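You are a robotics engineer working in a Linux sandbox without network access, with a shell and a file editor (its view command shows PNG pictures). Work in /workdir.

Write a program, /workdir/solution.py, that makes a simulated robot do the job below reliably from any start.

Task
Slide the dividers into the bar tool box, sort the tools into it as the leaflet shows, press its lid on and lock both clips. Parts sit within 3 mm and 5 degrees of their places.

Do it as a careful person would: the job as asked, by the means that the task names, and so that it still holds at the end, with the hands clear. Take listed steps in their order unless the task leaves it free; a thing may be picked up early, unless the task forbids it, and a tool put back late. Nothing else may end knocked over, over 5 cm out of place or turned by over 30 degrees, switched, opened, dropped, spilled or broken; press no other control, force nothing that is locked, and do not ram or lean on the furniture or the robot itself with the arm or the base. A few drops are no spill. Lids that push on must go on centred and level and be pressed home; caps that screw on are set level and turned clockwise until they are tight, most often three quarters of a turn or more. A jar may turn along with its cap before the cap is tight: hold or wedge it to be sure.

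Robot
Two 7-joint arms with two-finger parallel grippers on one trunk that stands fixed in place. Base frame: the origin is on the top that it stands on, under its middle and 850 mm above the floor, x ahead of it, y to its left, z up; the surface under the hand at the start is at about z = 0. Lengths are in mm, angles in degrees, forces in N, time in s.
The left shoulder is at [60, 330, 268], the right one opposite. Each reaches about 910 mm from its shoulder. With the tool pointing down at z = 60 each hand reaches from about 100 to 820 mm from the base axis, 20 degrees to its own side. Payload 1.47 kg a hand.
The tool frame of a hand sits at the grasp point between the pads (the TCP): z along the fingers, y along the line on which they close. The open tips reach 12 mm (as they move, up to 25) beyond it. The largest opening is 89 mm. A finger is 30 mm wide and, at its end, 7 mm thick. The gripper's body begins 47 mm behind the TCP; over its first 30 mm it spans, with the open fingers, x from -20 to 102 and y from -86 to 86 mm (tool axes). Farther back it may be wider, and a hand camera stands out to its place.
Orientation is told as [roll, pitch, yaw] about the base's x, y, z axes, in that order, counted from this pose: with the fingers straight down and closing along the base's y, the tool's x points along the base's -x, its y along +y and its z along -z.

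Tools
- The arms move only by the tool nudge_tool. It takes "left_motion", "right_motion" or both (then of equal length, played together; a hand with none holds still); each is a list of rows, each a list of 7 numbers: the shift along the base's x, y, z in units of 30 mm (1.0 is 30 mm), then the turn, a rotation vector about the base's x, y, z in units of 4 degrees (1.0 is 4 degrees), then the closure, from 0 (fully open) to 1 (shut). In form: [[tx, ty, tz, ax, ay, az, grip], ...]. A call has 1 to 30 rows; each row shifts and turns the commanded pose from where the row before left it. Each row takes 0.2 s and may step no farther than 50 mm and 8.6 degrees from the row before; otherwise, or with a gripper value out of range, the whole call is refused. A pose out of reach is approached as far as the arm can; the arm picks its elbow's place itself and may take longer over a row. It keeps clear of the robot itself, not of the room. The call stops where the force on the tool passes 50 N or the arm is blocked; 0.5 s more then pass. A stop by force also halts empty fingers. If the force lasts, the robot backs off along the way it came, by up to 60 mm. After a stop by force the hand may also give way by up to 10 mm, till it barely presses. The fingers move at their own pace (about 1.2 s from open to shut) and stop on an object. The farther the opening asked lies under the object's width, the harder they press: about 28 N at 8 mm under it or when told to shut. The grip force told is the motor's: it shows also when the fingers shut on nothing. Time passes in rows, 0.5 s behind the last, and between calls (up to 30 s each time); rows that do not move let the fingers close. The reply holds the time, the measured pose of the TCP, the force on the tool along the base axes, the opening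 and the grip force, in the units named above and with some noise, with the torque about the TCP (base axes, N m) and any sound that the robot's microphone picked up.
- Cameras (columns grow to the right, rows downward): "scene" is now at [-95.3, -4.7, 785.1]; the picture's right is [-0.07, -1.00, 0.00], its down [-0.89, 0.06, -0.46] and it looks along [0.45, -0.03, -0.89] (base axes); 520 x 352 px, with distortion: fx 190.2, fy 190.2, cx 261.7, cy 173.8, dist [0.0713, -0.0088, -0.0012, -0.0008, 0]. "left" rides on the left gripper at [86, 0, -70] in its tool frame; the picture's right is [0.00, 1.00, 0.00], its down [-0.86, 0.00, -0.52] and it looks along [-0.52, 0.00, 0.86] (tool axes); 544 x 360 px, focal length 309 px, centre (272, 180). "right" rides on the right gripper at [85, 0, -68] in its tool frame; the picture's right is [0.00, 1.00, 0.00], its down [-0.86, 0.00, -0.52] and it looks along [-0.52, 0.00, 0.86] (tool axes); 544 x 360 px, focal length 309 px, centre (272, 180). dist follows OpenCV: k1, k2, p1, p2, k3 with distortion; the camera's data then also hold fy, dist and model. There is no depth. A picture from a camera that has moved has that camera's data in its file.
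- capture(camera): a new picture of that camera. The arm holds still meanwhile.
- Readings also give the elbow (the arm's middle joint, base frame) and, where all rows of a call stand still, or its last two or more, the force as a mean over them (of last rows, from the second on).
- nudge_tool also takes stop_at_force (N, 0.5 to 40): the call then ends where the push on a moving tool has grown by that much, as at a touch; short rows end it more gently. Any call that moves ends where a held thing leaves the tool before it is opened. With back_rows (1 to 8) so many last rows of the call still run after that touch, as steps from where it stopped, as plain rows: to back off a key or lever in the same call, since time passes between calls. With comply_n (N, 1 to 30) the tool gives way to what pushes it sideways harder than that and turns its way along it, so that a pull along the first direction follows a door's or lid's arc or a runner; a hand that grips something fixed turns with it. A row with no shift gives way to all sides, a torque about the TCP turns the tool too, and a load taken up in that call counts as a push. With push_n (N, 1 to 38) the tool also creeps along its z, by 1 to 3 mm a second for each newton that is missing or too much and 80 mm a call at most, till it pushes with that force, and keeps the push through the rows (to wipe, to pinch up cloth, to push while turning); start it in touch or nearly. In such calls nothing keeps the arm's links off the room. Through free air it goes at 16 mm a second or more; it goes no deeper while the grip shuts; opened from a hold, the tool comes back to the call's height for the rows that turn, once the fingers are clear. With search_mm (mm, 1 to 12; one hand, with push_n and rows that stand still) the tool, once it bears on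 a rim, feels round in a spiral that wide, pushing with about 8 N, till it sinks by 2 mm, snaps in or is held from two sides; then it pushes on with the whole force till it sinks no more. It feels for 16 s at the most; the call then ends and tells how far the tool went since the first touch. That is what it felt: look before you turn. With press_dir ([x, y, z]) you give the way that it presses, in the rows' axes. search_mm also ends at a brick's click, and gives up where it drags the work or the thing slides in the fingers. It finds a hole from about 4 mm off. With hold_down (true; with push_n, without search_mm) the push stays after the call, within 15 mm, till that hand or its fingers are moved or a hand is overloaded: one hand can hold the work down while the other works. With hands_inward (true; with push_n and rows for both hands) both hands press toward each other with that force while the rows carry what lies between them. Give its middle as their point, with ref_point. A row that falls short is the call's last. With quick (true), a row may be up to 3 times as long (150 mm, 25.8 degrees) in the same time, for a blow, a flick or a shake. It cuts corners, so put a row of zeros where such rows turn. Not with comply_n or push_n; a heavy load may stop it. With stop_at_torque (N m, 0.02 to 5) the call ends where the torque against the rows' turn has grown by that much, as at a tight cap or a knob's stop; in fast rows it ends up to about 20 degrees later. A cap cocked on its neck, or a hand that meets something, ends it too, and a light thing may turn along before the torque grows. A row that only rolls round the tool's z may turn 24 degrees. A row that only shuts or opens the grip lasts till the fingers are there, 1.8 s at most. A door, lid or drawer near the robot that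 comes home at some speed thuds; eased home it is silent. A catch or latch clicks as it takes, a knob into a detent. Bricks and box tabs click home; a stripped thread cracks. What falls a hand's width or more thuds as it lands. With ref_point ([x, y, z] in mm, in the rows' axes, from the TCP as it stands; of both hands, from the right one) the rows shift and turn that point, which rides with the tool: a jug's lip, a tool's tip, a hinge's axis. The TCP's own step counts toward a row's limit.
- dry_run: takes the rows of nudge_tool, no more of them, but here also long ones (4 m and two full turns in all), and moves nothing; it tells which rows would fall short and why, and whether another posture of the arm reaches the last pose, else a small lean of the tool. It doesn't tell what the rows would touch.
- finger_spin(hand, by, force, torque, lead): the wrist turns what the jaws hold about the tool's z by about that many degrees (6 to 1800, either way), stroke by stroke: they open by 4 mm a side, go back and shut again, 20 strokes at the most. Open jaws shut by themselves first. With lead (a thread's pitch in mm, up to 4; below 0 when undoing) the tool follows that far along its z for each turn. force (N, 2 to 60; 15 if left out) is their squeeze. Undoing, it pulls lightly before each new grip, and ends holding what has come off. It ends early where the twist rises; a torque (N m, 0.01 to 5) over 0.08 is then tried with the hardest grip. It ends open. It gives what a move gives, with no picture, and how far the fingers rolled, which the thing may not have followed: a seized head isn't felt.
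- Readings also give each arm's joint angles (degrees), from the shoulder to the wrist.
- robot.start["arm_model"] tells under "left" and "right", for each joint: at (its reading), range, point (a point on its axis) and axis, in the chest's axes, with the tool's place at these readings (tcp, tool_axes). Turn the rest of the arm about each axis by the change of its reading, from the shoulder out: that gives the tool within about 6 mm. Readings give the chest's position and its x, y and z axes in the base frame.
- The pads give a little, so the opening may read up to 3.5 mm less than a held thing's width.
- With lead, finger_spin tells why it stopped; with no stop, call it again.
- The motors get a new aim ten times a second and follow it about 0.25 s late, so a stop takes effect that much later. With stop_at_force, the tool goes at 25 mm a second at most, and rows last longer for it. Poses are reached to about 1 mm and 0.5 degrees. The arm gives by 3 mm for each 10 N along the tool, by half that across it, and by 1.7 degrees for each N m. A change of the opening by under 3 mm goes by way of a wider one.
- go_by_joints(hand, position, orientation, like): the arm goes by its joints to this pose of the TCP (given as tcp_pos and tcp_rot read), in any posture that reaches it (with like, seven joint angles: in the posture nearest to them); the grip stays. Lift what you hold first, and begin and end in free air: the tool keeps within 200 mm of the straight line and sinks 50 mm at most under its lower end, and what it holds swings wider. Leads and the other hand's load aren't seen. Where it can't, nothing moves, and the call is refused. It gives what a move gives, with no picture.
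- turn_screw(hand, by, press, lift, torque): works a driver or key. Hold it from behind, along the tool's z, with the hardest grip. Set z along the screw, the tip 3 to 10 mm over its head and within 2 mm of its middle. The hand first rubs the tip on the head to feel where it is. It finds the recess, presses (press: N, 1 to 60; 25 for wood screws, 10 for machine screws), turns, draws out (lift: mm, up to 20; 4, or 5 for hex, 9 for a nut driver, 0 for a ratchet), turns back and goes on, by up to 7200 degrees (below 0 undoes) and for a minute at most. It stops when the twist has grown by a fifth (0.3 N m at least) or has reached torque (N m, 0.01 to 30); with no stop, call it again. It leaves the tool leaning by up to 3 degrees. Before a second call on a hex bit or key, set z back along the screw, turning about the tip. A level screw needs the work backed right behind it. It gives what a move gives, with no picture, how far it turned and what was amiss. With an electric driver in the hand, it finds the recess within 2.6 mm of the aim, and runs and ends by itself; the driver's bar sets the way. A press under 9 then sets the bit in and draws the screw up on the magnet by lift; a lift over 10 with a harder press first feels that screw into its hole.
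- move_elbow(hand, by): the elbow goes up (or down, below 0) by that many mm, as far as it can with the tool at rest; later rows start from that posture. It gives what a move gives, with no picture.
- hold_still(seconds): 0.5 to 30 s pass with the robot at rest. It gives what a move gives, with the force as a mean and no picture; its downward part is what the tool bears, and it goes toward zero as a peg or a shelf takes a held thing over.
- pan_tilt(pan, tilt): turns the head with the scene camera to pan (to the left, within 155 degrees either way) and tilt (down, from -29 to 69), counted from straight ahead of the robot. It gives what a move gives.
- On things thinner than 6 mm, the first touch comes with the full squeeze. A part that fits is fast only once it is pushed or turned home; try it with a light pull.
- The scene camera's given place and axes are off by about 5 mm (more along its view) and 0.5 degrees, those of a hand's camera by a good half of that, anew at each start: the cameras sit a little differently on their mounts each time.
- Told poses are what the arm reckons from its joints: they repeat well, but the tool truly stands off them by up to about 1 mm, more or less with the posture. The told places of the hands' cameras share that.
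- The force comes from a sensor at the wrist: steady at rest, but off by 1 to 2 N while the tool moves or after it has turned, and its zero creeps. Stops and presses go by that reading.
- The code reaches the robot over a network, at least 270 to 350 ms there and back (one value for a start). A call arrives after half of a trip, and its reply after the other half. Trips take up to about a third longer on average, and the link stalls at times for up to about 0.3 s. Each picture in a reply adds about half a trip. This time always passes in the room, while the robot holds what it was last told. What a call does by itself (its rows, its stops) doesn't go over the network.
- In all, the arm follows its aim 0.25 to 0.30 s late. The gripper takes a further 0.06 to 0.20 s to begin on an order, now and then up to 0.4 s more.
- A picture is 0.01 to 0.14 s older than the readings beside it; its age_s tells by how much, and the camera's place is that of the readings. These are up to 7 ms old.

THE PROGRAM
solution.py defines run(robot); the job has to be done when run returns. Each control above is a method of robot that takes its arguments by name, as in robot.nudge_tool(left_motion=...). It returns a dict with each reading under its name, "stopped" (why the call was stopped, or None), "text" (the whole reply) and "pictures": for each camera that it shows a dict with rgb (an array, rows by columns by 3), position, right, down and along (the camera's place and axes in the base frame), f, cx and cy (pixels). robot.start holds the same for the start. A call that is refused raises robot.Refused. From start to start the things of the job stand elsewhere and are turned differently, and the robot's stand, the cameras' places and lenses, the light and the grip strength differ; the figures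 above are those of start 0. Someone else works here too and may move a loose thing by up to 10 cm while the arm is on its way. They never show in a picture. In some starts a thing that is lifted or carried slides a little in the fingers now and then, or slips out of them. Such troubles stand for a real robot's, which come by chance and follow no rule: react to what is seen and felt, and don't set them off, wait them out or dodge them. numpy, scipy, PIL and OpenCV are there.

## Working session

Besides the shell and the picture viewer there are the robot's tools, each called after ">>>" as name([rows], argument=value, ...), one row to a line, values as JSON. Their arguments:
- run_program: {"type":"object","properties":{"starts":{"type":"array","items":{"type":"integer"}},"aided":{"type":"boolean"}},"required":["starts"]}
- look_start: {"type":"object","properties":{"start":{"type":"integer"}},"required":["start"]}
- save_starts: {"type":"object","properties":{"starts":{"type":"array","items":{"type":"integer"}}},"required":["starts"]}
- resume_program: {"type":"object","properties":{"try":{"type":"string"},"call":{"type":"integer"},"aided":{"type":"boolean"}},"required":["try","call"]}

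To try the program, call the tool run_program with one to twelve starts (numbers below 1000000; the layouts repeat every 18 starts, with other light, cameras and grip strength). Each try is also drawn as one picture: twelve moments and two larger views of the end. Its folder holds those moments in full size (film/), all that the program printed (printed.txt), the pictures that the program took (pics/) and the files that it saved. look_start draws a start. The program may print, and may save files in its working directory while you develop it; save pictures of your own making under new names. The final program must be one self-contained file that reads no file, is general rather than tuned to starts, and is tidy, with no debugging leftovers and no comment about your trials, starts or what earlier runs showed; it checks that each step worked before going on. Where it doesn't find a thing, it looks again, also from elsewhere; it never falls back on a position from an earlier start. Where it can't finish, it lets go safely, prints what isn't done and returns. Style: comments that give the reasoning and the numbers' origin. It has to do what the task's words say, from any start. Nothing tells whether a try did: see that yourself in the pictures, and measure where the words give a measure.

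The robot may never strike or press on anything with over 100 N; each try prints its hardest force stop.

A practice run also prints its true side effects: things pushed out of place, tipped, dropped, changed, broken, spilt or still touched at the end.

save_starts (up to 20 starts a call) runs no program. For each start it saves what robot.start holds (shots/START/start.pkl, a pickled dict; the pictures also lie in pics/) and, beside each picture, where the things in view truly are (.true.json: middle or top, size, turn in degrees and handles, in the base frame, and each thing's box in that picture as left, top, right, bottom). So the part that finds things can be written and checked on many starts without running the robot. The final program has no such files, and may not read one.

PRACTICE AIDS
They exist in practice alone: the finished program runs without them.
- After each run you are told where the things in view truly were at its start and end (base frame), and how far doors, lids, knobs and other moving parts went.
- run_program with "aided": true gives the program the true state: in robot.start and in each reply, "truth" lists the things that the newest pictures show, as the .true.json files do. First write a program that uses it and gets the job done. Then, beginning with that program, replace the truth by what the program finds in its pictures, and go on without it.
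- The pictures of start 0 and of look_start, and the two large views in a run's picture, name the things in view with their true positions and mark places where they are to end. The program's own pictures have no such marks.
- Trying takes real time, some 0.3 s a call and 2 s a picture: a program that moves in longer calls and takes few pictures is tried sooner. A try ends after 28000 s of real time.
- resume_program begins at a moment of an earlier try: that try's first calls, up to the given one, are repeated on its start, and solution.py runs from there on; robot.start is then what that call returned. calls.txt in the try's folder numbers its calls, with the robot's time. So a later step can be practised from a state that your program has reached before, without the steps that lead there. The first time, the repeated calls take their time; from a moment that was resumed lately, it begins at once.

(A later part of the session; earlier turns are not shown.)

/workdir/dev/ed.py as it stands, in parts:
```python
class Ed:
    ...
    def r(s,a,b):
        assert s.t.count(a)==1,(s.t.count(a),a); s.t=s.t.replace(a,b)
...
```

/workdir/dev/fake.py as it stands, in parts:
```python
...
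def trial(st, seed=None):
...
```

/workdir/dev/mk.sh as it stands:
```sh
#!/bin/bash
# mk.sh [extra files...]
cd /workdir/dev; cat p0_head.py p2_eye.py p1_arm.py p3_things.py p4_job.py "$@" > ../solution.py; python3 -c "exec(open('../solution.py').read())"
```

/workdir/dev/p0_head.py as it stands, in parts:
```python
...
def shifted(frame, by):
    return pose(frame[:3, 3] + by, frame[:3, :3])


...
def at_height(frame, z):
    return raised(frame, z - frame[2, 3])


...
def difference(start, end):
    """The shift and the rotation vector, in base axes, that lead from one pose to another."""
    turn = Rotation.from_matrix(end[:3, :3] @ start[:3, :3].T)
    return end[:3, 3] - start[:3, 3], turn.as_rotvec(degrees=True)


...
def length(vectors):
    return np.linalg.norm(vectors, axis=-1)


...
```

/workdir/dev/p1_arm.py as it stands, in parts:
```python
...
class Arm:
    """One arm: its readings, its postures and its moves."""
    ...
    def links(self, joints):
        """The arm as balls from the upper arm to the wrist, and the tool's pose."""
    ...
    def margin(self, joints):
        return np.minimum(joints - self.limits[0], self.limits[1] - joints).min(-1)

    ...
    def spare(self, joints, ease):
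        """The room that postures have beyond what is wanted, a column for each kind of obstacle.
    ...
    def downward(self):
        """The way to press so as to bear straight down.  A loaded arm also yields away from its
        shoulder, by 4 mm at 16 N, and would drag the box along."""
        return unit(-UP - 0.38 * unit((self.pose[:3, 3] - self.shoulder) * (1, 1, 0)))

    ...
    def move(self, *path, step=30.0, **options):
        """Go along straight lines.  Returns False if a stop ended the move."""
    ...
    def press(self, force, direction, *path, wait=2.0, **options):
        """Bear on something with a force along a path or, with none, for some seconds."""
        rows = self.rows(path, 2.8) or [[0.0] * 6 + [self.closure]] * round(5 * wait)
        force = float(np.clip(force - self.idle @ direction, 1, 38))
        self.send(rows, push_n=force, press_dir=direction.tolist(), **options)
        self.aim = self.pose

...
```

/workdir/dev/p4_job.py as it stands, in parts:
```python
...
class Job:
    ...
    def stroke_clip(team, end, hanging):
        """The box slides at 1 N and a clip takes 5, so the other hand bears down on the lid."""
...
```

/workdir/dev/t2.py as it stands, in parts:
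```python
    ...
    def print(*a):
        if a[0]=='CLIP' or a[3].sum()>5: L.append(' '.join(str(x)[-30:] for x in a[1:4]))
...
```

```bash
cd /workdir/dev; cat ed.py; python3 - <<'E'
from ed import Ed
with Ed('p4_job.py') as e:
    e.r("""                arm.press(3, inward, arm.pose, at_height(arm.pose, push[1][2, 3]))
                for force in (8, 13):
                    if 'click' not in arm.heard:
                        arm.press(force, inward, wait=1.4)
""","""                free = shifted(arm.pose, -4 * inward)
                arm.move(free, at_height(free, push[1][2, 3]), step=3)
                for force in (7, 7, 10, 14):
                    if 'click' not in arm.heard:
                        arm.press(force, inward, wait=1.6)
""")
    e.r("CLIP_PUSH = [(176, 31, 60), (150, 31, 80)]","CLIP_PUSH = [(176, 31, 60), (150, 31, 78)]")
    e.r("-12 * helper.downward()","-16 * helper.downward()")
    e.r("itertools.product((-15, -55), (30, -30))","itertools.product((-15, -55), (40, -40))")
    e.r("cost + abs(pitch) / 25 - x / 25,","cost + (abs(pitch) - x + abs(y - 31 * side) / 2) / 25,")
E
(python3 fake.py 0 1 2 3 4 5 6 7 8 | uniq | cut -c1-250 | head -20) & (python3 fake.py 9 10 11 12 13 14 15 16 17 | uniq | cut -c1-250 | head -20); wait
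```

```text
class Ed:
    def __init__(s,f): s.f=f; s.t=open(f).read()
    def __enter__(s): return s
    def __exit__(s,e,*a):
        if e is None: open(s.f,'w').write(s.t)
    def r(s,a,b):
        assert s.t.count(a)==1,(s.t.count(a),a); s.t=s.t.replace(a,b)
    def span(s,a,b,new):
        assert s.t.count(a)==1,(s.t.count(a),a); i=s.t.index(a); j=s.t.index(b,i) if b else len(s.t); s.t=s.t[:i]+new+s.t[j:]
0 15s calls 292 ref 0 views 10
1 11s calls 294 ref 0 views 10
2 25s calls 335 ref 0 views 10
3 19s calls 304 ref 0 views 10
4 14s calls 296 ref 0 views 10
5 15s calls 305 ref 0 views 10
6 12s calls 302 ref 0 views 10
7 18s calls 313 ref 0 views 10
8 14s calls 297 ref 0 views 10 | right clip: the right arm finds no clear way to [151.  80. 153.]
9 16s calls 314 ref 0 views 10 | relay sticker roll
10 20s calls 278 ref 0 views 10 | whisk: it slipped out of the left hand | whisk: hunt x11 | !!!whisk: hunt | right clip: the right arm finds no clear way to [ 146. -112.  147.]
11 18s calls 312 ref 0 views 10 | relay sticker roll
12 18s calls 323 ref 0 views 10 | relay charger
13 14s calls 308 ref 0 views 10
14 31s calls 339 ref 0 views 10 | room [32.  0.] 20 | whisk: the left arm finds no clear way to [ 11. 200. 210.] x2 | relay whisk
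15 16s calls 296 ref 0 views 10
16 20s calls 297 ref 0 views 10 | room [32.  0.] -20 | left clip: the right arm finds no clear way to [128.  26. 150.]
17 14s calls 308 ref 0 views 10
```

```bash
cd /workdir/dev; cat t4.py; cat > /tmp/f1.py <<'E'
import sys; sys.path.insert(0,'/workdir/dev')
from fake import *
import t4
W=Arm.way
def way(a,j,r,e):
    o=W(a,j,r,e)
    if o is None: 
        np.set_printoptions(precision=0,suppress=True)
        sys.stdout.write(f'noway {a.name} {e} {a.joints} {j} other {a.other.joints} spare {a.spare(np.array([a.joints,j]),e).tolist()}\n'.replace('.0',''))
    return o
Arm.way=way
T=Arm.take
def take(a,r):
    try: return T(a,r)
    except Lost: sys.stdout.write(str([f.name for f in traceback.extract_stack()[-8:]])+f' {a.width} {a.closure}\n'); raise
Arm.take=take
for s in map(int,sys.argv[1:]): trial(s)
E
(V=1 python3 /tmp/f1.py 8 16 | uniq | cut -c1-420 | head -12) & (V=1 python3 /tmp/f1.py 10 | uniq | cut -c1-420 | head -12); wait
```

```text
# offline feasibility with truth
import sys,pickle,time
for f in ('p0_head','p2_eye','p1_arm','p3_things','p4_job'): exec(compile(open(f+'.py').read(),f+'.py','exec'))
np.set_printoptions(precision=1,suppress=True,linewidth=200)
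A=pickle.load(open('truth18.pkl','rb'))
def mkjob(st):
    class Rb: start=pickle.load(open(f'../shots/{st}/start.pkl','rb'))
    job=Job(Rb); T=sorted(A[st],key=lambda t:t['centre'][1]); used=[]
    key={'long':'long','left':'cross','righ':'cross','shor':'short','char':'spare','stic':'stick','cup ':'small','whis':'cased','whit':'straw','blac':'straw','lid':'tool box lid','box':'bar tool'}
    for th in job.things+[job.box]:
        t=[t for t in T if t['name'].startswith(key[th.name[:4]]) and not any(t is u for u in used)][0]; used.append(t)
        F=pose(t['centre'],yaw=t['yaw']); job.note(th,at_height(F,0) if th is job.box else F)
    x,y=job.things[0].pose[:2,3]; lf=[t['centre'] for t in T if 'leaflet' in t['name']]; lx,ly=lf[0][:2] if lf else (x+290,y-400)
    job.note_leaflet(pose([lx-27,ly,133])); P=pose([x+271+8,y+117+8,0])
    job.room.groups['pitchers']=[block(*apply(P,top),radius=r) for top,r in (((-8,-8,309),112),((-109,30,280),40),((140,-138,285),108),((15,-160,260),35))]
    job.room.groups['unseen']=[block(300,y,260,500,200) for y in (900,-900)]
    return job
if __name__=='__main__':
  for st in map(int,sys.argv[1:]) if sys.argv[1:] else range(18):
    job=mkjob(st); t0=time.time(); L=[]
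    for th in job.things:
        try:
            r=job.choose(th,[])
            if r.cost>6 or not r.into_box: L.append(f'{"" if r.into_box else "RELAY "}{th.name} {r.arm.name[0]} {r.cost:.1f}')
        except Trouble as e: L.append('!!!'+th.name+str(th.pose[:2,3]))
        job.note(th,job.box.pose@th.place); th.packed=True
    t1=time.time()
    for e in (0,180):
        E=job.box.pose@pose(yaw=e); W=job.clip_teams(E); L.append('clip '+' '.join(f'{t.arm.name[0]}{t.cost:.1f}{"+-"[t.side<0]}'+str(np.degrees(np.arcsin(-t.path[0][:3,2]@E[:3,:2])).round().astype(int)) for t in W[:2]))
    print(st,round(t1-t0,1),round(time.time()-t1,1),job.box.pose[:2,3],round(heading(job.box.pose[:,0])),' | '.join(L))
noway left 0 [ 62.   2.  -2. 125.  37.  34. -68.] [ 65. -82.  74. 158.  41.  88.  88.] other [-50. -38.   0. 120.   0.  98.   0.] spare [[152.98739158702733, 97.22697662108529, 84.22949740806334, 187.36450756888084, 97.17006347482032, 131679910184532, 243.63742621530594], [32.380427076738954, 25.11341387956415, -1.990502591935467, 5.113413879564149, 265.72896990738644, 246.7337709584512, 91.51896507119335]]
noway left 0 [ 65. -82.  74. 158.  41.  88.  88.] [ 60. -36.  21. 155.  26.  88.  20.] other [-50. -38.   0. 120.   0.  98.   0.] spare [[32.380427076738954, 29.413506371368356, -799375090508374, 9.413506371368356, 271140790919366, 246.7337709584512, 98.9131849581347], [32.56753331871515, 1369187328627464, 45.43011499713006, -6.930812671372536, 212.56621315015906, 142.66224413043386, 107.19637665492775]]
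noway left 0 [ 69. -35.  13. 156.  22.  86.  24.] [51. 38.  7. 73. 17. 90. 44.] other [-50. -38.   0. 120.   0.  98.   0.] spare [[32.957282137202014, 18703309327655, 4.999999999999972, -0.3469270753498819, 212.56621315015923, 142.9551323317034, 111.33973878805864], [145936637858241, 36.41246981559553, 5, 210.30307455321065, 102.52076876326817, 183.5794486195383, 224.12068643279713]]
  short left [ 89.  12. -23. 144. -70.  78. -26.] [ -8.  -3.  75. 145. -69.  83. -36.] [386. 135. 207.] [ 0.  0. 94.] ['transfer', 'pick', 'pick', 'move']
['<module>', 'trial', 'pack', 'transfer', 'withdraw', 'move', 'send', 'take'] 59.2 0.33483146067415726
noway right 0 [-50. -38.  -0. 120.   0.  98.   0.] [  59.  -19.   12.  149.   -0.   75. -100.] other [53. 37.  3. 81. 16. 80. 40.] spare [[88.61415232534921, 158.94699614761237, 269137819772683, 476.83442302069216, 715.9212158006939, 197.5328367285577, 179.10017734782355], [71.81597755022827, 9.621853610651272, 7.621484767107205, 9.588864343319102, 183.53878276308598, -0.16241501649705015, 146.42074024358152]]
noway right 30 [-50. -38.  -0. 120.   0.  98.   0.] [  59.  -19.   12.  149.   -0.   75. -100.] other [53. 37.  3. 81. 16. 80. 40.] spare [[88.61415232534921, 158.94699614761237, 269137819772683, 506.83442302069216, 745.9212158006939, 227.5328367285577, 209.10017734782355], [71.81597755022827, 9.621853610651272, 7.621484767107205, 39.5888643433191, 213.53878276308598, 29.83758498350295, 176.42074024358152]]
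10 20s calls 278 ref 0 views 10 | whisk: it slipped out of the left hand | whisk: hunt x11 | !!!whisk: hunt | right clip: the right arm finds no clear way to [ 146. -112.  147.]
noway right 0 [-50. -38.  -0. 120.  -0.  98.   0.] [ 57.  -4.  21. 134.   2.  49. -70.] other [ 47.  19.   8. 109.   6.  76.  18.] spare [[88.62420089120025, 158.97770299733907, 269.11378197726845, 476.86584135471537, 715.9452077913867, 202.28397111588708, 179.10017734782366], [49.99300332387651, 14.502906878488552, 12.99999999999946, 47.37444456365732, 35.994997805761415, -20.356537354665278, 246.35521094605474]]
noway right 30 [-50. -38.  -0. 120.  -0.  98.   0.] [ 57.  -4.  21. 134.   2.  49. -70.] other [ 47.  19.   8. 109.   6.  76.  18.] spare [[88.62420089120025, 158.97770299733907, 269.11378197726845, 506.86584135471537, 745.9452077913867, 232.28397111588708, 209.10017734782366], [49.99300332387651, 14.502906878488552, 12.99999999999946, 77.37444456365732, 65.99499780576141, 9.643462645334722, 276.35521094605474]]
8 16s calls 297 ref 0 views 10 | right clip: the right arm finds no clear way to [151.  80. 153.]
noway right 0 [-50. -38.  -0. 120.   0.  98.   0.] [ 50.  -6.  28. 135.   4.  63.  90.] other [ 53.  17.  -3. 112.  16.  73.  28.] spare [[88.6342935243537, 158.97770299733898, 269.1137819772682, 476.91693847841907, 715.9452077913865, 227.63348978758353, 179.10017734782355], [41.851433766111285, 12.20177267127066, 10.481539970420272, -0.7699523031408617, 86.46456930468963, -4.686656019703406, 226.72893709448493]]
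noway right 30 [-50. -38.  -0. 120.   0.  98.   0.] [ 50.  -6.  28. 135.   4.  63.  90.] other [ 53.  17.  -3. 112.  16.  73.  28.] spare [[88.6342935243537, 158.97770299733898, 269.1137819772682, 506.91693847841907, 745.9452077913865, 257.6334897875835, 209.10017734782355], [41.851433766111285, 12.20177267127066, 10.481539970420272, 29.23004769685914, 116.46456930468963, 25.313343980296594, 256.72893709448493]]
16 21s calls 297 ref 0 views 10 | room [32.  0.] -20 | left clip: the right arm finds no clear way to [128.  26. 150.]
```

```bash
cd /workdir/dev; python3 - <<'E'
from ed import Ed
with Ed('p1_arm.py') as e:
    e.r("(60, 110, 30), (60, -110, 30)), (0.5, 0.0, 1.0)):","(60, 110, 30), (60, -110, 30), (-10, 130 * self.side, 50)), (0.5, 0.0, 1.0)):")
with Ed('p4_job.py') as e:
    e.r("""        hanging = True
        for attempt in range(5):
""","""        hanging, choice = True, 0
        for _ in range(6):
""")
    e.r("""            team = teams[attempt // 2 % len(teams)]
            team.arm.heard = ''
            try:
                self.stroke_clip(team, end, hanging)
            except Trouble as trouble:
                print(f'{name}: {trouble}')
""","""            team = teams[int(choice) % len(teams)]
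            team.arm.heard = ''
            try:
                self.stroke_clip(team, end, hanging)
                choice += 0.5       # a way that can be gone gets a second chance
            except Trouble as trouble:
                print(f'{name}: {trouble}')
                choice += 1
""")
E
(V=1 python3 /tmp/f1.py 8 16 | uniq | cut -c1-220 | head -12) & (V=1 python3 /tmp/f1.py 10 14| uniq | cut -c1-220 | head -12); wait
```

```text
noway right 0 [-50. -38.  -0. 120.  -0.  98.   0.] [ 57.  -4.  21. 134.   2.  49. -70.] other [ 47.  19.   8. 109.   6.  76.  18.] spare [[88.62420089120025, 158.97770299733907, 269.11378197726845, 476.86584135471537, 71
noway right 30 [-50. -38.  -0. 120.  -0.  98.   0.] [ 57.  -4.  21. 134.   2.  49. -70.] other [ 47.  19.   8. 109.   6.  76.  18.] spare [[88.62420089120025, 158.97770299733907, 269.11378197726845, 506.86584135471537, 7
8 16s calls 297 ref 0 views 10 | right clip: the right arm finds no clear way to [151.  80. 153.]
noway right 0 [-50. -38.  -0. 120.   0.  98.   0.] [ 50.  -6.  28. 135.   4.  63.  90.] other [ 53.  17.  -3. 112.  16.  73.  28.] spare [[88.6342935243537, 158.97770299733898, 269.1137819772682, 476.91693847841907, 715.
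noway right 0 [ 24.  -9.  54. 134.   8.  63.  86.] [-50. -38.   0. 120.   0.  98.   0.] other [ 53.  17.  -3. 112.  16.  73.  28.] spare [[36.46598966493252, 12.201772671270085, 10.48153997041976, -0.7699523031408759, 86
16 22s calls 317 ref 0 views 10 | room [32.  0.] -20
noway left 0 [ 62.   2.  -2. 125.  37.  34. -68.] [ 65. -82.  74. 158.  41.  88.  88.] other [-50. -38.   0. 120.   0.  98.   0.] spare [[152.98739158702733, 97.22697662108529, 84.22949740806334, 187.36450756888084, 97.1
noway left 0 [ 65. -82.  74. 158.  41.  88.  88.] [ 60. -36.  21. 155.  26.  88.  20.] other [-50. -38.   0. 120.   0.  98.   0.] spare [[32.380427076738954, 29.413506371368356, -799375090508374, 9.413506371368356, 27114
noway left 0 [ 69. -35.  13. 156.  22.  86.  24.] [51. 38.  7. 73. 17. 90. 44.] other [-50. -38.   0. 120.   0.  98.   0.] spare [[32.957282137202014, 18703309327655, 4.999999999999972, -0.3469270753498819, 212.566213150
  short left [ 89.  12. -23. 144. -70.  78. -26.] [ -8.  -3.  75. 145. -69.  83. -36.] [386. 135. 207.] [ 0.  0. 94.] ['transfer', 'pick', 'pick', 'move']
['<module>', 'trial', 'pack', 'transfer', 'withdraw', 'move', 'send', 'take'] 59.2 0.33483146067415726
noway right 0 [-50. -38.  -0. 120.   0.  98.   0.] [  59.  -19.   12.  149.   -0.   75. -100.] other [53. 37.  3. 81. 16. 80. 40.] spare [[88.61415232534921, 158.94699614761237, 269137819772683, 476.83442302069216, 715.9
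noway right 30 [-50. -38.  -0. 120.   0.  98.   0.] [  59.  -19.   12.  149.   -0.   75. -100.] other [53. 37.  3. 81. 16. 80. 40.] spare [[88.61415232534921, 158.94699614761237, 269137819772683, 506.83442302069216, 745.
10 21s calls 278 ref 0 views 10 | whisk: it slipped out of the left hand | whisk: hunt x11 | !!!whisk: hunt | right clip: the right arm finds no clear way to [ 146. -112.  147.]
noway left 0 [ 60. -73.  58. 153.  25.  99. 110.] [-118.   86.  -85.  145.    9.  105.   98.] other [-50. -38.   0. 120.   0.  98.   0.] spare [[43.86516452319523, 1096493841506714, 51.607042309519954, 26.969736443279288
noway left 30 [ 60. -73.  58. 153.  25.  99. 110.] [-118.   86.  -85.  145.    9.  105.   98.] other [-50. -38.   0. 120.   0.  98.   0.] spare [[43.86516452319523, 1096493841506714, 51.607042309519954, 56.96973644327929
noway left 0 [ 60. -73.  58. 153.  25.  99. 110.] [-118.   86.  -85.  145.    9.  105.   98.] other [-50. -38.   0. 120.   0.  98.   0.] spare [[43.86516452319523, 1096493841506714, 51.607042309519954, 26.969736443279288
noway left 30 [ 60. -73.  58. 153.  25.  99. 110.] [-118.   86.  -85.  145.    9.  105.   98.] other [-50. -38.   0. 120.   0.  98.   0.] spare [[43.86516452319523, 1096493841506714, 51.607042309519954, 56.96973644327929
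```

```bash
cd /workdir/dev; python3 - <<'E'
from ed import Ed
with Ed('fake.py') as e:
    e.r("""                if not len(o) or length(o - s.q[h]).min() > 80:
""","""                if len(o) and length(o - s.q[h]).min() > 50:
                    q = s.q[h].copy(); err = lambda q: np.concatenate(difference(a.links(q)[1], T)) * (1, 1, 1, 4, 4, 4)
                    for _ in range(15):
                        e0 = err(q); J = np.array([e0 - err(q + d * .1) for d in np.eye(7)]).T * 10
                        q += J.T @ np.linalg.solve(J @ J.T + np.eye(6), e0)
                    if length(err(q)) < 2 and a.margin(q) > 0: o = q[None]
                if not len(o) or length(o - s.q[h]).min() > 80:
""")
E
bash mk.sh dbg.py
nohup sh -c 'for s in 1 2 3; do python3 fake.py jitter $s; done' > /tmp/jit1.txt 2>&1 &
```

```text
(no output)
```

>>> run_program(starts=[1,9,10,3,5,8,13,15], aided=true)

```text
start 1: the program ran to its end; ended at 912 s after 452 calls; force stops 0; side effects: none; picture: runs/034_start1/film.png
truly, at the start (base frame, mm): bar tool box middle [243.0, -99.0, 43.0], turned -4.0 degrees; long divider middle [345.0, 371.0, 34.0], turned 0.0 degrees; cross divider middle [420.0, 331.0, 34.0], turned 0.0 degrees; cross divider middle [270.0, 331.0, 34.0], turned 0.0 degrees; short divider middle [250.0, 291.0, 34.0], turned 0.0 degrees; sticker roll middle [116.0, 70.0, 20.0], turned 76.0 degrees; spare charger middle [267.0, 152.0, 35.0], turned -72.0 degrees; cased whisk middle [278.0, 489.0, 53.0], turned 59.0 degrees; straw bundle middle [433.0, -101.0, 9.0], turned -93.0 degrees; straw bundle middle [368.0, -292.0, 15.0], turned -4.0 degrees; small measuring cup middle [99.0, 206.0, 24.0], turned -113.0 degrees; small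 measuring cup middle [386.0, 55.0, 24.0], turned -8.0 degrees; small measuring cup middle [424.0, 237.0, 30.0], turned -102.0 degrees; tool box lid middle [365.0, -412.0, 24.0], turned -4.0 degrees; right lid clip middle [381.0, -108.0, 58.0], turned to 149.6 degrees (shut 0.0, open 150.0); tool box leaflet middle [624.0, 7.0, 133.0], turned -93.0 degrees
truly, at the end (base frame, mm): bar tool box middle [262.0, -79.0, 43.0], turned -4.0 degrees; long divider middle [264.0, -38.0, 32.0], turned -4.0 degrees; cross divider middle [220.0, -101.0, 32.0], turned -94.0 degrees; cross divider middle [301.0, -108.0, 32.0], turned -94.0 degrees; short divider middle [180.0, -98.0, 32.0], turned -4.0 degrees; sticker roll middle [177.0, -132.0, 24.0], turned 91.0 degrees; spare charger middle [182.0, -65.0, 33.0], turned -4.0 degrees; cased whisk middle [343.0, -111.0, 31.0], turned -4.0 degrees; straw bundle middle [267.0, -20.0, 13.0], turned -4.0 degrees; straw bundle middle [267.0, 0.0, 13.0], turned -4.0 degrees; small measuring cup middle [260.0, -104.0, 42.0], turned -50.0 degrees; small measuring cup middle [260.0, -103.0, 56.0], turned -106.0 degrees; small measuring cup middle [260.0, -105.0, 28.0], turned -88.0 degrees; tool box lid middle [262.0, -79.0, 97.0], turned -4.0 degrees; water pitcher lid middle [616.0, 488.0, 288.0], turned -111.0 degrees
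truly, parts that move: right lid clip turns from 0 (shut) to 150 (open) degrees: 149.6 at the start, -0 to 150 on the way, -0 at the end; left lid clip turns from 0 (shut) to 150 (open) degrees: 149.6 at the start, -0 to 150 on the way, -0 at the end; middle bench drawer slides from 0 (shut) to 340 (open) mm: 0 at the start, 0 to 0 on the way, 0 at the end

start 9: the program ran to its end; ended at 962 s after 489 calls; force stops 0; side effects: none; picture: runs/034_start9/film.png
truly, at the start (base frame, mm): bar tool box middle [379.0, -60.0, 43.0], turned 18.0 degrees; long divider middle [364.0, 355.0, 34.0], turned -3.0 degrees; cross divider middle [437.0, 311.0, 34.0], turned -3.0 degrees; cross divider middle [287.0, 319.0, 34.0], turned -3.0 degrees; short divider middle [265.0, 280.0, 34.0], turned -3.0 degrees; sticker roll middle [22.0, 197.0, 20.0], turned -141.0 degrees; spare charger middle [353.0, 444.0, 29.0], turned 155.0 degrees; cased whisk middle [135.0, 104.0, 53.0], turned -67.0 degrees; straw bundle middle [385.0, -243.0, 15.0], turned -2.0 degrees; straw bundle middle [370.0, -280.0, 15.0], turned -2.0 degrees; small measuring cup middle [248.0, 147.0, 30.0], turned -113.0 degrees; small measuring cup middle [343.0, 142.0, 30.0], turned -88.0 degrees; small measuring cup middle [444.0, 224.0, 30.0], turned -150.0 degrees; tool box lid middle [372.0, -401.0, 24.0], turned -2.0 degrees; water pitcher lid middle [616.0, 488.0, 288.0], turned -111.0 degrees; right lid clip middle [511.0, -17.0, 58.0], turned to 149.6 degrees (shut 0.0, open 150.0)
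truly, at the end (base frame, mm): bar tool box middle [380.0, -63.0, 43.0], turned 18.0 degrees; long divider middle [366.0, -23.0, 32.0], turned 18.0 degrees; cross divider middle [349.0, -100.0, 32.0], turned -71.0 degrees; cross divider middle [426.0, -74.0, 32.0], turned 109.0 degrees; short divider middle [310.0, -112.0, 32.0], turned 18.0 degrees; sticker roll middle [322.0, -142.0, 24.0], turned -34.0 degrees; spare charger middle [300.0, -80.0, 33.0], turned -162.0 degrees; cased whisk middle [465.0, -61.0, 31.0], turned -162.0 degrees; straw bundle middle [361.0, -6.0, 13.0], turned 18.0 degrees; straw bundle middle [353.0, 13.0, 13.0], turned 18.0 degrees; small measuring cup middle [387.0, -86.0, 28.0], turned -112.0 degrees; small measuring cup middle [388.0, -86.0, 42.0], turned -84.0 degrees; small measuring cup middle [388.0, -85.0, 56.0], turned 173.0 degrees; tool box lid middle [380.0, -63.0, 97.0], turned 18.0 degrees; water pitcher lid middle [616.0, 488.0, 288.0], turned -111.0 degrees
truly, parts that move: right lid clip turns from 0 (shut) to 150 (open) degrees: 149.6 at the start, -0 to 150 on the way, -0 at the end; left lid clip turns from 0 (shut) to 150 (open) degrees: 149.6 at the start, -0 to 150 on the way, -0 at the end; middle bench drawer slides from 0 (shut) to 340 (open) mm: 0 at the start, 0 to 0 on the way, 0 at the end; left bench drawer slides from 0 (shut) to 340 (open) mm: 0 at the start, 0 to 0 on the way, 0 at the end

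start 10: the program ran to its end; ended at 950 s after 462 calls; force stops 0; side effects: none; picture: runs/034_start10/film.png
truly, at the start (base frame, mm): bar tool box middle [289.0, -200.0, 43.0], turned 170.0 degrees; long divider middle [295.0, 271.0, 34.0], turned 0.0 degrees; cross divider middle [370.0, 231.0, 34.0], turned 0.0 degrees; cross divider middle [220.0, 231.0, 34.0], turned 0.0 degrees; short divider middle [200.0, 191.0, 34.0], turned 0.0 degrees; sticker roll middle [497.0, 170.0, 20.0], turned -169.0 degrees; spare charger middle [274.0, -26.0, 29.0], turned 142.0 degrees; cased whisk middle [400.0, 145.0, 59.0], turned -90.0 degrees; straw bundle middle [296.0, -356.0, 15.0], turned 0.0 degrees; straw bundle middle [283.0, -394.0, 15.0], turned 0.0 degrees; small measuring cup middle [191.0, 90.0, 30.0], turned -159.0 degrees; small measuring cup middle [6.0, 149.0, 24.0], turned 7.0 degrees; small measuring cup middle [324.0, 353.0, 24.0], turned -84.0 degrees; tool box lid middle [289.0, -514.0, 24.0], turned 0.0 degrees; left lid clip middle [425.0, -225.0, 58.0], turned to 149.6 degrees (shut 0.0, open 150.0); water pitcher lid middle [566.0, 388.0, 288.0], turned -111.0 degrees
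truly, at the end (base frame, mm): bar tool box middle [287.0, -201.0, 43.0], turned 168.0 degrees; long divider middle [279.0, -241.0, 32.0], turned -12.0 degrees; cross divider middle [332.0, -185.0, 32.0], turned -102.0 degrees; cross divider middle [253.0, -168.0, 32.0], turned 78.0 degrees; short divider middle [373.0, -194.0, 32.0], turned -12.0 degrees; sticker roll middle [380.0, -161.0, 24.0], turned 106.0 degrees; spare charger middle [365.0, -226.0, 33.0], turned 167.0 degrees; cased whisk middle [215.0, -158.0, 31.0], turned 168.0 degrees; straw bundle middle [274.0, -258.0, 13.0], turned 168.0 degrees; straw bundle middle [269.0, -279.0, 13.0], turned -12.0 degrees; small measuring cup middle [294.0, -177.0, 28.0], turned -117.0 degrees; small measuring cup middle [294.0, -176.0, 56.0], turned 140.0 degrees; small measuring cup middle [294.0, -176.0, 42.0], turned -8.0 degrees; tool box lid middle [287.0, -201.0, 97.0], turned -13.0 degrees; water pitcher lid middle [566.0, 388.0, 288.0], turned -111.0 degrees; right tool tray middle [289.0, -478.0, 5.0], turned -90.0 degrees
truly, parts that move: left lid clip turns from 0 (shut) to 150 (open) degrees: 149.6 at the start, -0 to 150 on the way, -0 at the end; right lid clip turns from 0 (shut) to 150 (open) degrees: 149.6 at the start, -0 to 150 on the way, -0 at the end

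start 3: the program ran to its end; ended at 770 s after 407 calls; force stops 0; side effects: none; picture: runs/034_start3/film.png
truly, at the start (base frame, mm): bar tool box middle [309.0, -175.0, 43.0], turned -176.0 degrees; long divider middle [345.0, 271.0, 34.0], turned 0.0 degrees; cross divider middle [420.0, 231.0, 34.0], turned 0.0 degrees; cross divider middle [270.0, 231.0, 34.0], turned 0.0 degrees; short divider middle [250.0, 191.0, 34.0], turned 0.0 degrees; sticker roll middle [270.0, 137.0, 26.0], turned -90.0 degrees; spare charger middle [233.0, 364.0, 29.0], turned -30.0 degrees; cased whisk middle [437.0, 137.0, 59.0], turned 158.0 degrees; straw bundle middle [342.0, -348.0, 15.0], turned -11.0 degrees; straw bundle middle [321.0, -383.0, 15.0], turned -11.0 degrees; small measuring cup middle [223.0, 47.0, 30.0], turned -72.0 degrees; small measuring cup middle [371.0, -4.0, 24.0], turned -60.0 degrees; small measuring cup middle [466.0, 35.0, 30.0], turned 135.0 degrees; tool box lid middle [305.0, -502.0, 24.0], turned -11.0 degrees; left lid clip middle [448.0, -164.0, 58.0], turned to 149.6 degrees (shut 0.0, open 150.0); right lid clip middle [171.0, -185.0, 58.0], turned to 149.6 degrees (shut 0.0, open 150.0)
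truly, at the end (base frame, mm): bar tool box middle [312.0, -169.0, 43.0], turned -176.0 degrees; long divider middle [315.0, -211.0, 32.0], turned 4.0 degrees; cross divider middle [351.0, -142.0, 32.0], turned -86.0 degrees; cross divider middle [271.0, -148.0, 32.0], turned -86.0 degrees; short divider middle [391.0, -139.0, 32.0], turned 5.0 degrees; sticker roll middle [389.0, -106.0, 24.0], turned -64.0 degrees; spare charger middle [394.0, -171.0, 33.0], turned -176.0 degrees; cased whisk middle [230.0, -150.0, 31.0], turned 4.0 degrees; straw bundle middle [342.0, -348.0, 15.0], turned -11.0 degrees; straw bundle middle [321.0, -383.0, 15.0], turned -11.0 degrees; small measuring cup middle [311.0, -144.0, 56.0], turned -15.0 degrees; small measuring cup middle [311.0, -143.0, 42.0], turned -149.0 degrees; small measuring cup middle [311.0, -143.0, 28.0], turned 176.0 degrees; tool box lid middle [305.0, -502.0, 24.0], turned -11.0 degrees; right tool tray middle [311.0, -467.0, 5.0], turned -101.0 degrees; water pitcher lid middle [616.0, 388.0, 288.0], turned -111.0 degrees
truly, parts that move: left lid clip turns from 0 (shut) to 150 (open) degrees: 149.6 at the start, 149.6 to 150 on the way, 150 at the end; right lid clip turns from 0 (shut) to 150 (open) degrees: 149.6 at the start, 149.6 to 150 on the way, 150 at the end; left bench drawer slides from 0 (shut) to 340 (open) mm: 0 at the start, 0 to 0 on the way, 0 at the end

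start 5: the program ran to its end; ended at 982 s after 466 calls; force stops 0; side effects: none; picture: runs/034_start5/film.png
truly, at the start (base frame, mm): bar tool box middle [358.0, -161.0, 43.0], turned -95.0 degrees; long divider middle [345.0, 271.0, 34.0], turned 0.0 degrees; cross divider middle [420.0, 231.0, 34.0], turned 0.0 degrees; cross divider middle [270.0, 231.0, 34.0], turned 0.0 degrees; short divider middle [250.0, 191.0, 34.0], turned 0.0 degrees; sticker roll middle [79.0, -128.0, 20.0], turned -57.0 degrees; spare charger middle [502.0, -154.0, 29.0], turned 119.0 degrees; cased whisk middle [568.0, 166.0, 53.0], turned -149.0 degrees; straw bundle middle [339.0, -355.0, 15.0], turned 3.0 degrees; straw bundle middle [327.0, -394.0, 15.0], turned 3.0 degrees; small measuring cup middle [109.0, 60.0, 24.0], turned -146.0 degrees; small measuring cup middle [316.0, 360.0, 24.0], turned -93.0 degrees; small measuring cup middle [462.0, 36.0, 30.0], turned -40.0 degrees; tool box lid middle [340.0, -514.0, 24.0], turned 3.0 degrees; left lid clip middle [370.0, -23.0, 58.0], turned to 149.6 degrees (shut 0.0, open 150.0); right lid clip middle [346.0, -299.0, 58.0], turned to 149.6 degrees (shut 0.0, open 150.0)
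truly, at the end (base frame, mm): bar tool box middle [358.0, -164.0, 43.0], turned -95.0 degrees; long divider middle [399.0, -167.0, 32.0], turned 85.0 degrees; cross divider middle [337.0, -121.0, 32.0], turned -5.0 degrees; cross divider middle [329.0, -202.0, 32.0], turned -5.0 degrees; short divider middle [341.0, -82.0, 32.0], turned 85.0 degrees; sticker roll middle [307.0, -77.0, 24.0], turned 153.0 degrees; spare charger middle [373.0, -84.0, 33.0], turned 85.0 degrees; cased whisk middle [326.0, -243.0, 31.0], turned 85.0 degrees; straw bundle middle [418.0, -170.0, 13.0], turned 85.0 degrees; straw bundle middle [438.0, -170.0, 13.0], turned 85.0 degrees; small measuring cup middle [333.0, -161.0, 28.0], turned -97.0 degrees; small measuring cup middle [333.0, -160.0, 56.0], turned 172.0 degrees; small measuring cup middle [333.0, -161.0, 42.0], turned -27.0 degrees; tool box lid middle [358.0, -164.0, 97.0], turned 85.0 degrees; right lid clip middle [346.0, -292.0, 85.0], turned to -0.0 degrees (shut 0.0, open 150.0); right tool tray middle [338.0, -478.0, 5.0], turned -87.0 degrees
truly, parts that move: left lid clip turns from 0 (shut) to 150 (open) degrees: 149.6 at the start, -0 to 150 on the way, -0 at the end; right lid clip turns from 0 (shut) to 150 (open) degrees: 149.6 at the start, -0 to 150 on the way, -0 at the end

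start 8: the program ran to its end; ended at 1132 s after 553 calls; force stops 0; side effects: none; picture: runs/034_start8/film.png
truly, at the start (base frame, mm): bar tool box middle [246.0, -59.0, 43.0], turned 146.0 degrees; long divider middle [345.0, 371.0, 34.0], turned 0.0 degrees; cross divider middle [420.0, 331.0, 34.0], turned 0.0 degrees; cross divider middle [270.0, 331.0, 34.0], turned 0.0 degrees; short divider middle [250.0, 291.0, 34.0], turned 0.0 degrees; sticker roll middle [238.0, 479.0, 20.0], turned -94.0 degrees; spare charger middle [312.0, 147.0, 35.0], turned 11.0 degrees; cased whisk middle [542.0, 285.0, 53.0], turned -155.0 degrees; straw bundle middle [353.0, -253.0, 15.0], turned 0.0 degrees; straw bundle middle [339.0, -291.0, 15.0], turned 0.0 degrees; small measuring cup middle [224.0, 157.0, 30.0], turned 18.0 degrees; small measuring cup middle [458.0, 148.0, 30.0], turned 15.0 degrees; small measuring cup middle [230.0, 243.0, 30.0], turned 111.0 degrees; tool box lid middle [345.0, -411.0, 24.0], turned 0.0 degrees; left lid clip middle [361.0, -137.0, 58.0], turned to 149.6 degrees (shut 0.0, open 150.0); water pitcher lid middle [616.0, 488.0, 288.0], turned -111.0 degrees
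truly, at the end (base frame, mm): bar tool box middle [255.0, -63.0, 43.0], turned 145.0 degrees; long divider middle [232.0, -98.0, 32.0], turned -35.0 degrees; cross divider middle [303.0, -66.0, 32.0], turned -124.0 degrees; cross divider middle [236.0, -20.0, 32.0], turned -124.0 degrees; short divider middle [336.0, -89.0, 32.0], turned -35.0 degrees; sticker roll middle [356.0, -63.0, 24.0], turned 17.0 degrees; spare charger middle [318.0, -116.0, 33.0], turned -35.0 degrees; cased whisk middle [204.0, 2.0, 31.0], turned -35.0 degrees; straw bundle middle [223.0, -112.0, 13.0], turned 145.0 degrees; straw bundle middle [212.0, -129.0, 13.0], turned 145.0 degrees; small measuring cup middle [271.0, -42.0, 42.0], turned -84.0 degrees; small measuring cup middle [270.0, -42.0, 56.0], turned -3.0 degrees; small measuring cup middle [271.0, -41.0, 28.0], turned 123.0 degrees; tool box lid middle [255.0, -63.0, 97.0], turned -35.0 degrees; water pitcher lid middle [616.0, 488.0, 288.0], turned -111.0 degrees
truly, parts that move: left lid clip turns from 0 (shut) to 150 (open) degrees: 149.6 at the start, -0 to 150 on the way, -0 at the end; right lid clip turns from 0 (shut) to 150 (open) degrees: 149.6 at the start, -0 to 150 on the way, -0 at the end; left bench drawer slides from 0 (shut) to 340 (open) mm: 0 at the start, 0 to 0 on the way, 0 at the end; middle bench drawer slides from 0 (shut) to 340 (open) mm: 0 at the start, 0 to 0 on the way, 0 at the end

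start 13: the program ran to its end; ended at 949 s after 471 calls; force stops 0; side effects: none; picture: runs/034_start13/film.png
truly, at the start (base frame, mm): bar tool box middle [318.0, -60.0, 43.0], turned -89.0 degrees; long divider middle [295.0, 371.0, 34.0], turned 0.0 degrees; cross divider middle [370.0, 331.0, 34.0], turned 0.0 degrees; cross divider middle [220.0, 331.0, 34.0], turned 0.0 degrees; short divider middle [200.0, 291.0, 34.0], turned 0.0 degrees; sticker roll middle [192.0, 170.0, 26.0], turned -158.0 degrees; spare charger middle [422.0, 141.0, 35.0], turned -36.0 degrees; cased whisk middle [233.0, 453.0, 53.0], turned -135.0 degrees; straw bundle middle [288.0, -239.0, 15.0], turned 2.0 degrees; straw bundle middle [275.0, -277.0, 15.0], turned 2.0 degrees; small measuring cup middle [36.0, 140.0, 24.0], turned -154.0 degrees; small measuring cup middle [285.0, 157.0, 30.0], turned -85.0 degrees; small measuring cup middle [116.0, 32.0, 24.0], turned 13.0 degrees; tool box lid middle [284.0, -397.0, 24.0], turned 2.0 degrees; right lid clip middle [320.0, -199.0, 58.0], turned to 149.5 degrees (shut 0.0, open 150.0); left lid clip middle [315.0, 79.0, 58.0], turned to 149.5 degrees (shut 0.0, open 150.0)
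truly, at the end (base frame, mm): bar tool box middle [314.0, -59.0, 43.0], turned -90.0 degrees; long divider middle [356.0, -57.0, 32.0], turned -90.0 degrees; cross divider middle [289.0, -18.0, 32.0], turned 1.0 degrees; cross divider middle [289.0, -99.0, 32.0], turned 1.0 degrees; short divider middle [288.0, 23.0, 32.0], turned -90.0 degrees; sticker roll middle [256.0, 22.0, 24.0], turned -143.0 degrees; spare charger middle [321.0, 23.0, 33.0], turned -90.0 degrees; cased whisk middle [288.0, -140.0, 31.0], turned 89.0 degrees; straw bundle middle [374.0, -59.0, 13.0], turned 90.0 degrees; straw bundle middle [393.0, -60.0, 13.0], turned 90.0 degrees; small measuring cup middle [288.0, -59.0, 56.0], turned 168.0 degrees; small measuring cup middle [289.0, -58.0, 28.0], turned -85.0 degrees; small measuring cup middle [288.0, -58.0, 42.0], turned -77.0 degrees; tool box lid middle [314.0, -59.0, 97.0], turned 90.0 degrees; water pitcher lid middle [566.0, 488.0, 288.0], turned -111.0 degrees; water pitcher middle [549.0, 494.0, 150.0], turned -111.0 degrees
truly, parts that move: right lid clip turns from 0 (shut) to 150 (open) degrees: 149.5 at the start, -0 to 150 on the way, -0 at the end; left lid clip turns from 0 (shut) to 150 (open) degrees: 149.5 at the start, -0 to 150 on the way, -0 at the end

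start 15: the program ran to its end; ended at 869 s after 443 calls; force stops 0; side effects: none; picture: runs/034_start15/film.png
truly, at the start (base frame, mm): bar tool box middle [333.0, -34.0, 43.0], turned -86.0 degrees; long divider middle [332.0, 407.0, 34.0], turned 0.0 degrees; cross divider middle [407.0, 367.0, 34.0], turned 0.0 degrees; cross divider middle [257.0, 368.0, 34.0], turned 0.0 degrees; short divider middle [237.0, 328.0, 34.0], turned 0.0 degrees; sticker roll middle [240.0, 280.0, 26.0], turned 100.0 degrees; spare charger middle [171.0, -142.0, 29.0], turned 122.0 degrees; cased whisk middle [415.0, 277.0, 59.0], turned -97.0 degrees; straw bundle middle [344.0, -256.0, 15.0], turned -3.0 degrees; straw bundle middle [329.0, -293.0, 15.0], turned -3.0 degrees; small measuring cup middle [127.0, 46.0, 24.0], turned -94.0 degrees; small measuring cup middle [266.0, 184.0, 30.0], turned -37.0 degrees; small measuring cup middle [450.0, 198.0, 30.0], turned -170.0 degrees; tool box lid middle [329.0, -413.0, 24.0], turned -3.0 degrees; left lid clip middle [325.0, 105.0, 58.0], turned to 149.5 degrees (shut 0.0, open 150.0); right lid clip middle [342.0, -172.0, 58.0], turned to 149.5 degrees (shut 0.0, open 150.0)
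truly, at the end (base frame, mm): bar tool box middle [336.0, -25.0, 43.0], turned -87.0 degrees; long divider middle [378.0, -22.0, 32.0], turned -87.0 degrees; cross divider middle [310.0, 14.0, 32.0], turned 3.0 degrees; cross divider middle [313.0, -67.0, 32.0], turned 3.0 degrees; short divider middle [308.0, 54.0, 32.0], turned -87.0 degrees; sticker roll middle [274.0, 54.0, 24.0], turned -24.0 degrees; spare charger middle [341.0, 55.0, 33.0], turned -87.0 degrees; cased whisk middle [314.0, -107.0, 31.0], turned 91.0 degrees; straw bundle middle [396.0, -22.0, 13.0], turned 93.0 degrees; straw bundle middle [416.0, -20.0, 13.0], turned 93.0 degrees; small measuring cup middle [312.0, -26.0, 56.0], turned -56.0 degrees; small measuring cup middle [312.0, -26.0, 42.0], turned -52.0 degrees; small measuring cup middle [312.0, -26.0, 28.0], turned 139.0 degrees; tool box lid middle [336.0, -25.0, 97.0], turned 93.0 degrees; water pitcher lid middle [616.0, 488.0, 288.0], turned -111.0 degrees; right tool tray middle [331.0, -377.0, 5.0], turned -93.0 degrees
truly, parts that move: left lid clip turns from 0 (shut) to 150 (open) degrees: 149.5 at the start, -0 to 150 on the way, -0 at the end; right lid clip turns from 0 (shut) to 150 (open) degrees: 149.5 at the start, -0 to 150 on the way, -0 at the end; middle bench drawer slides from 0 (shut) to 340 (open) mm: 0 at the start, 0 to 0 on the way, 0 at the end
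```

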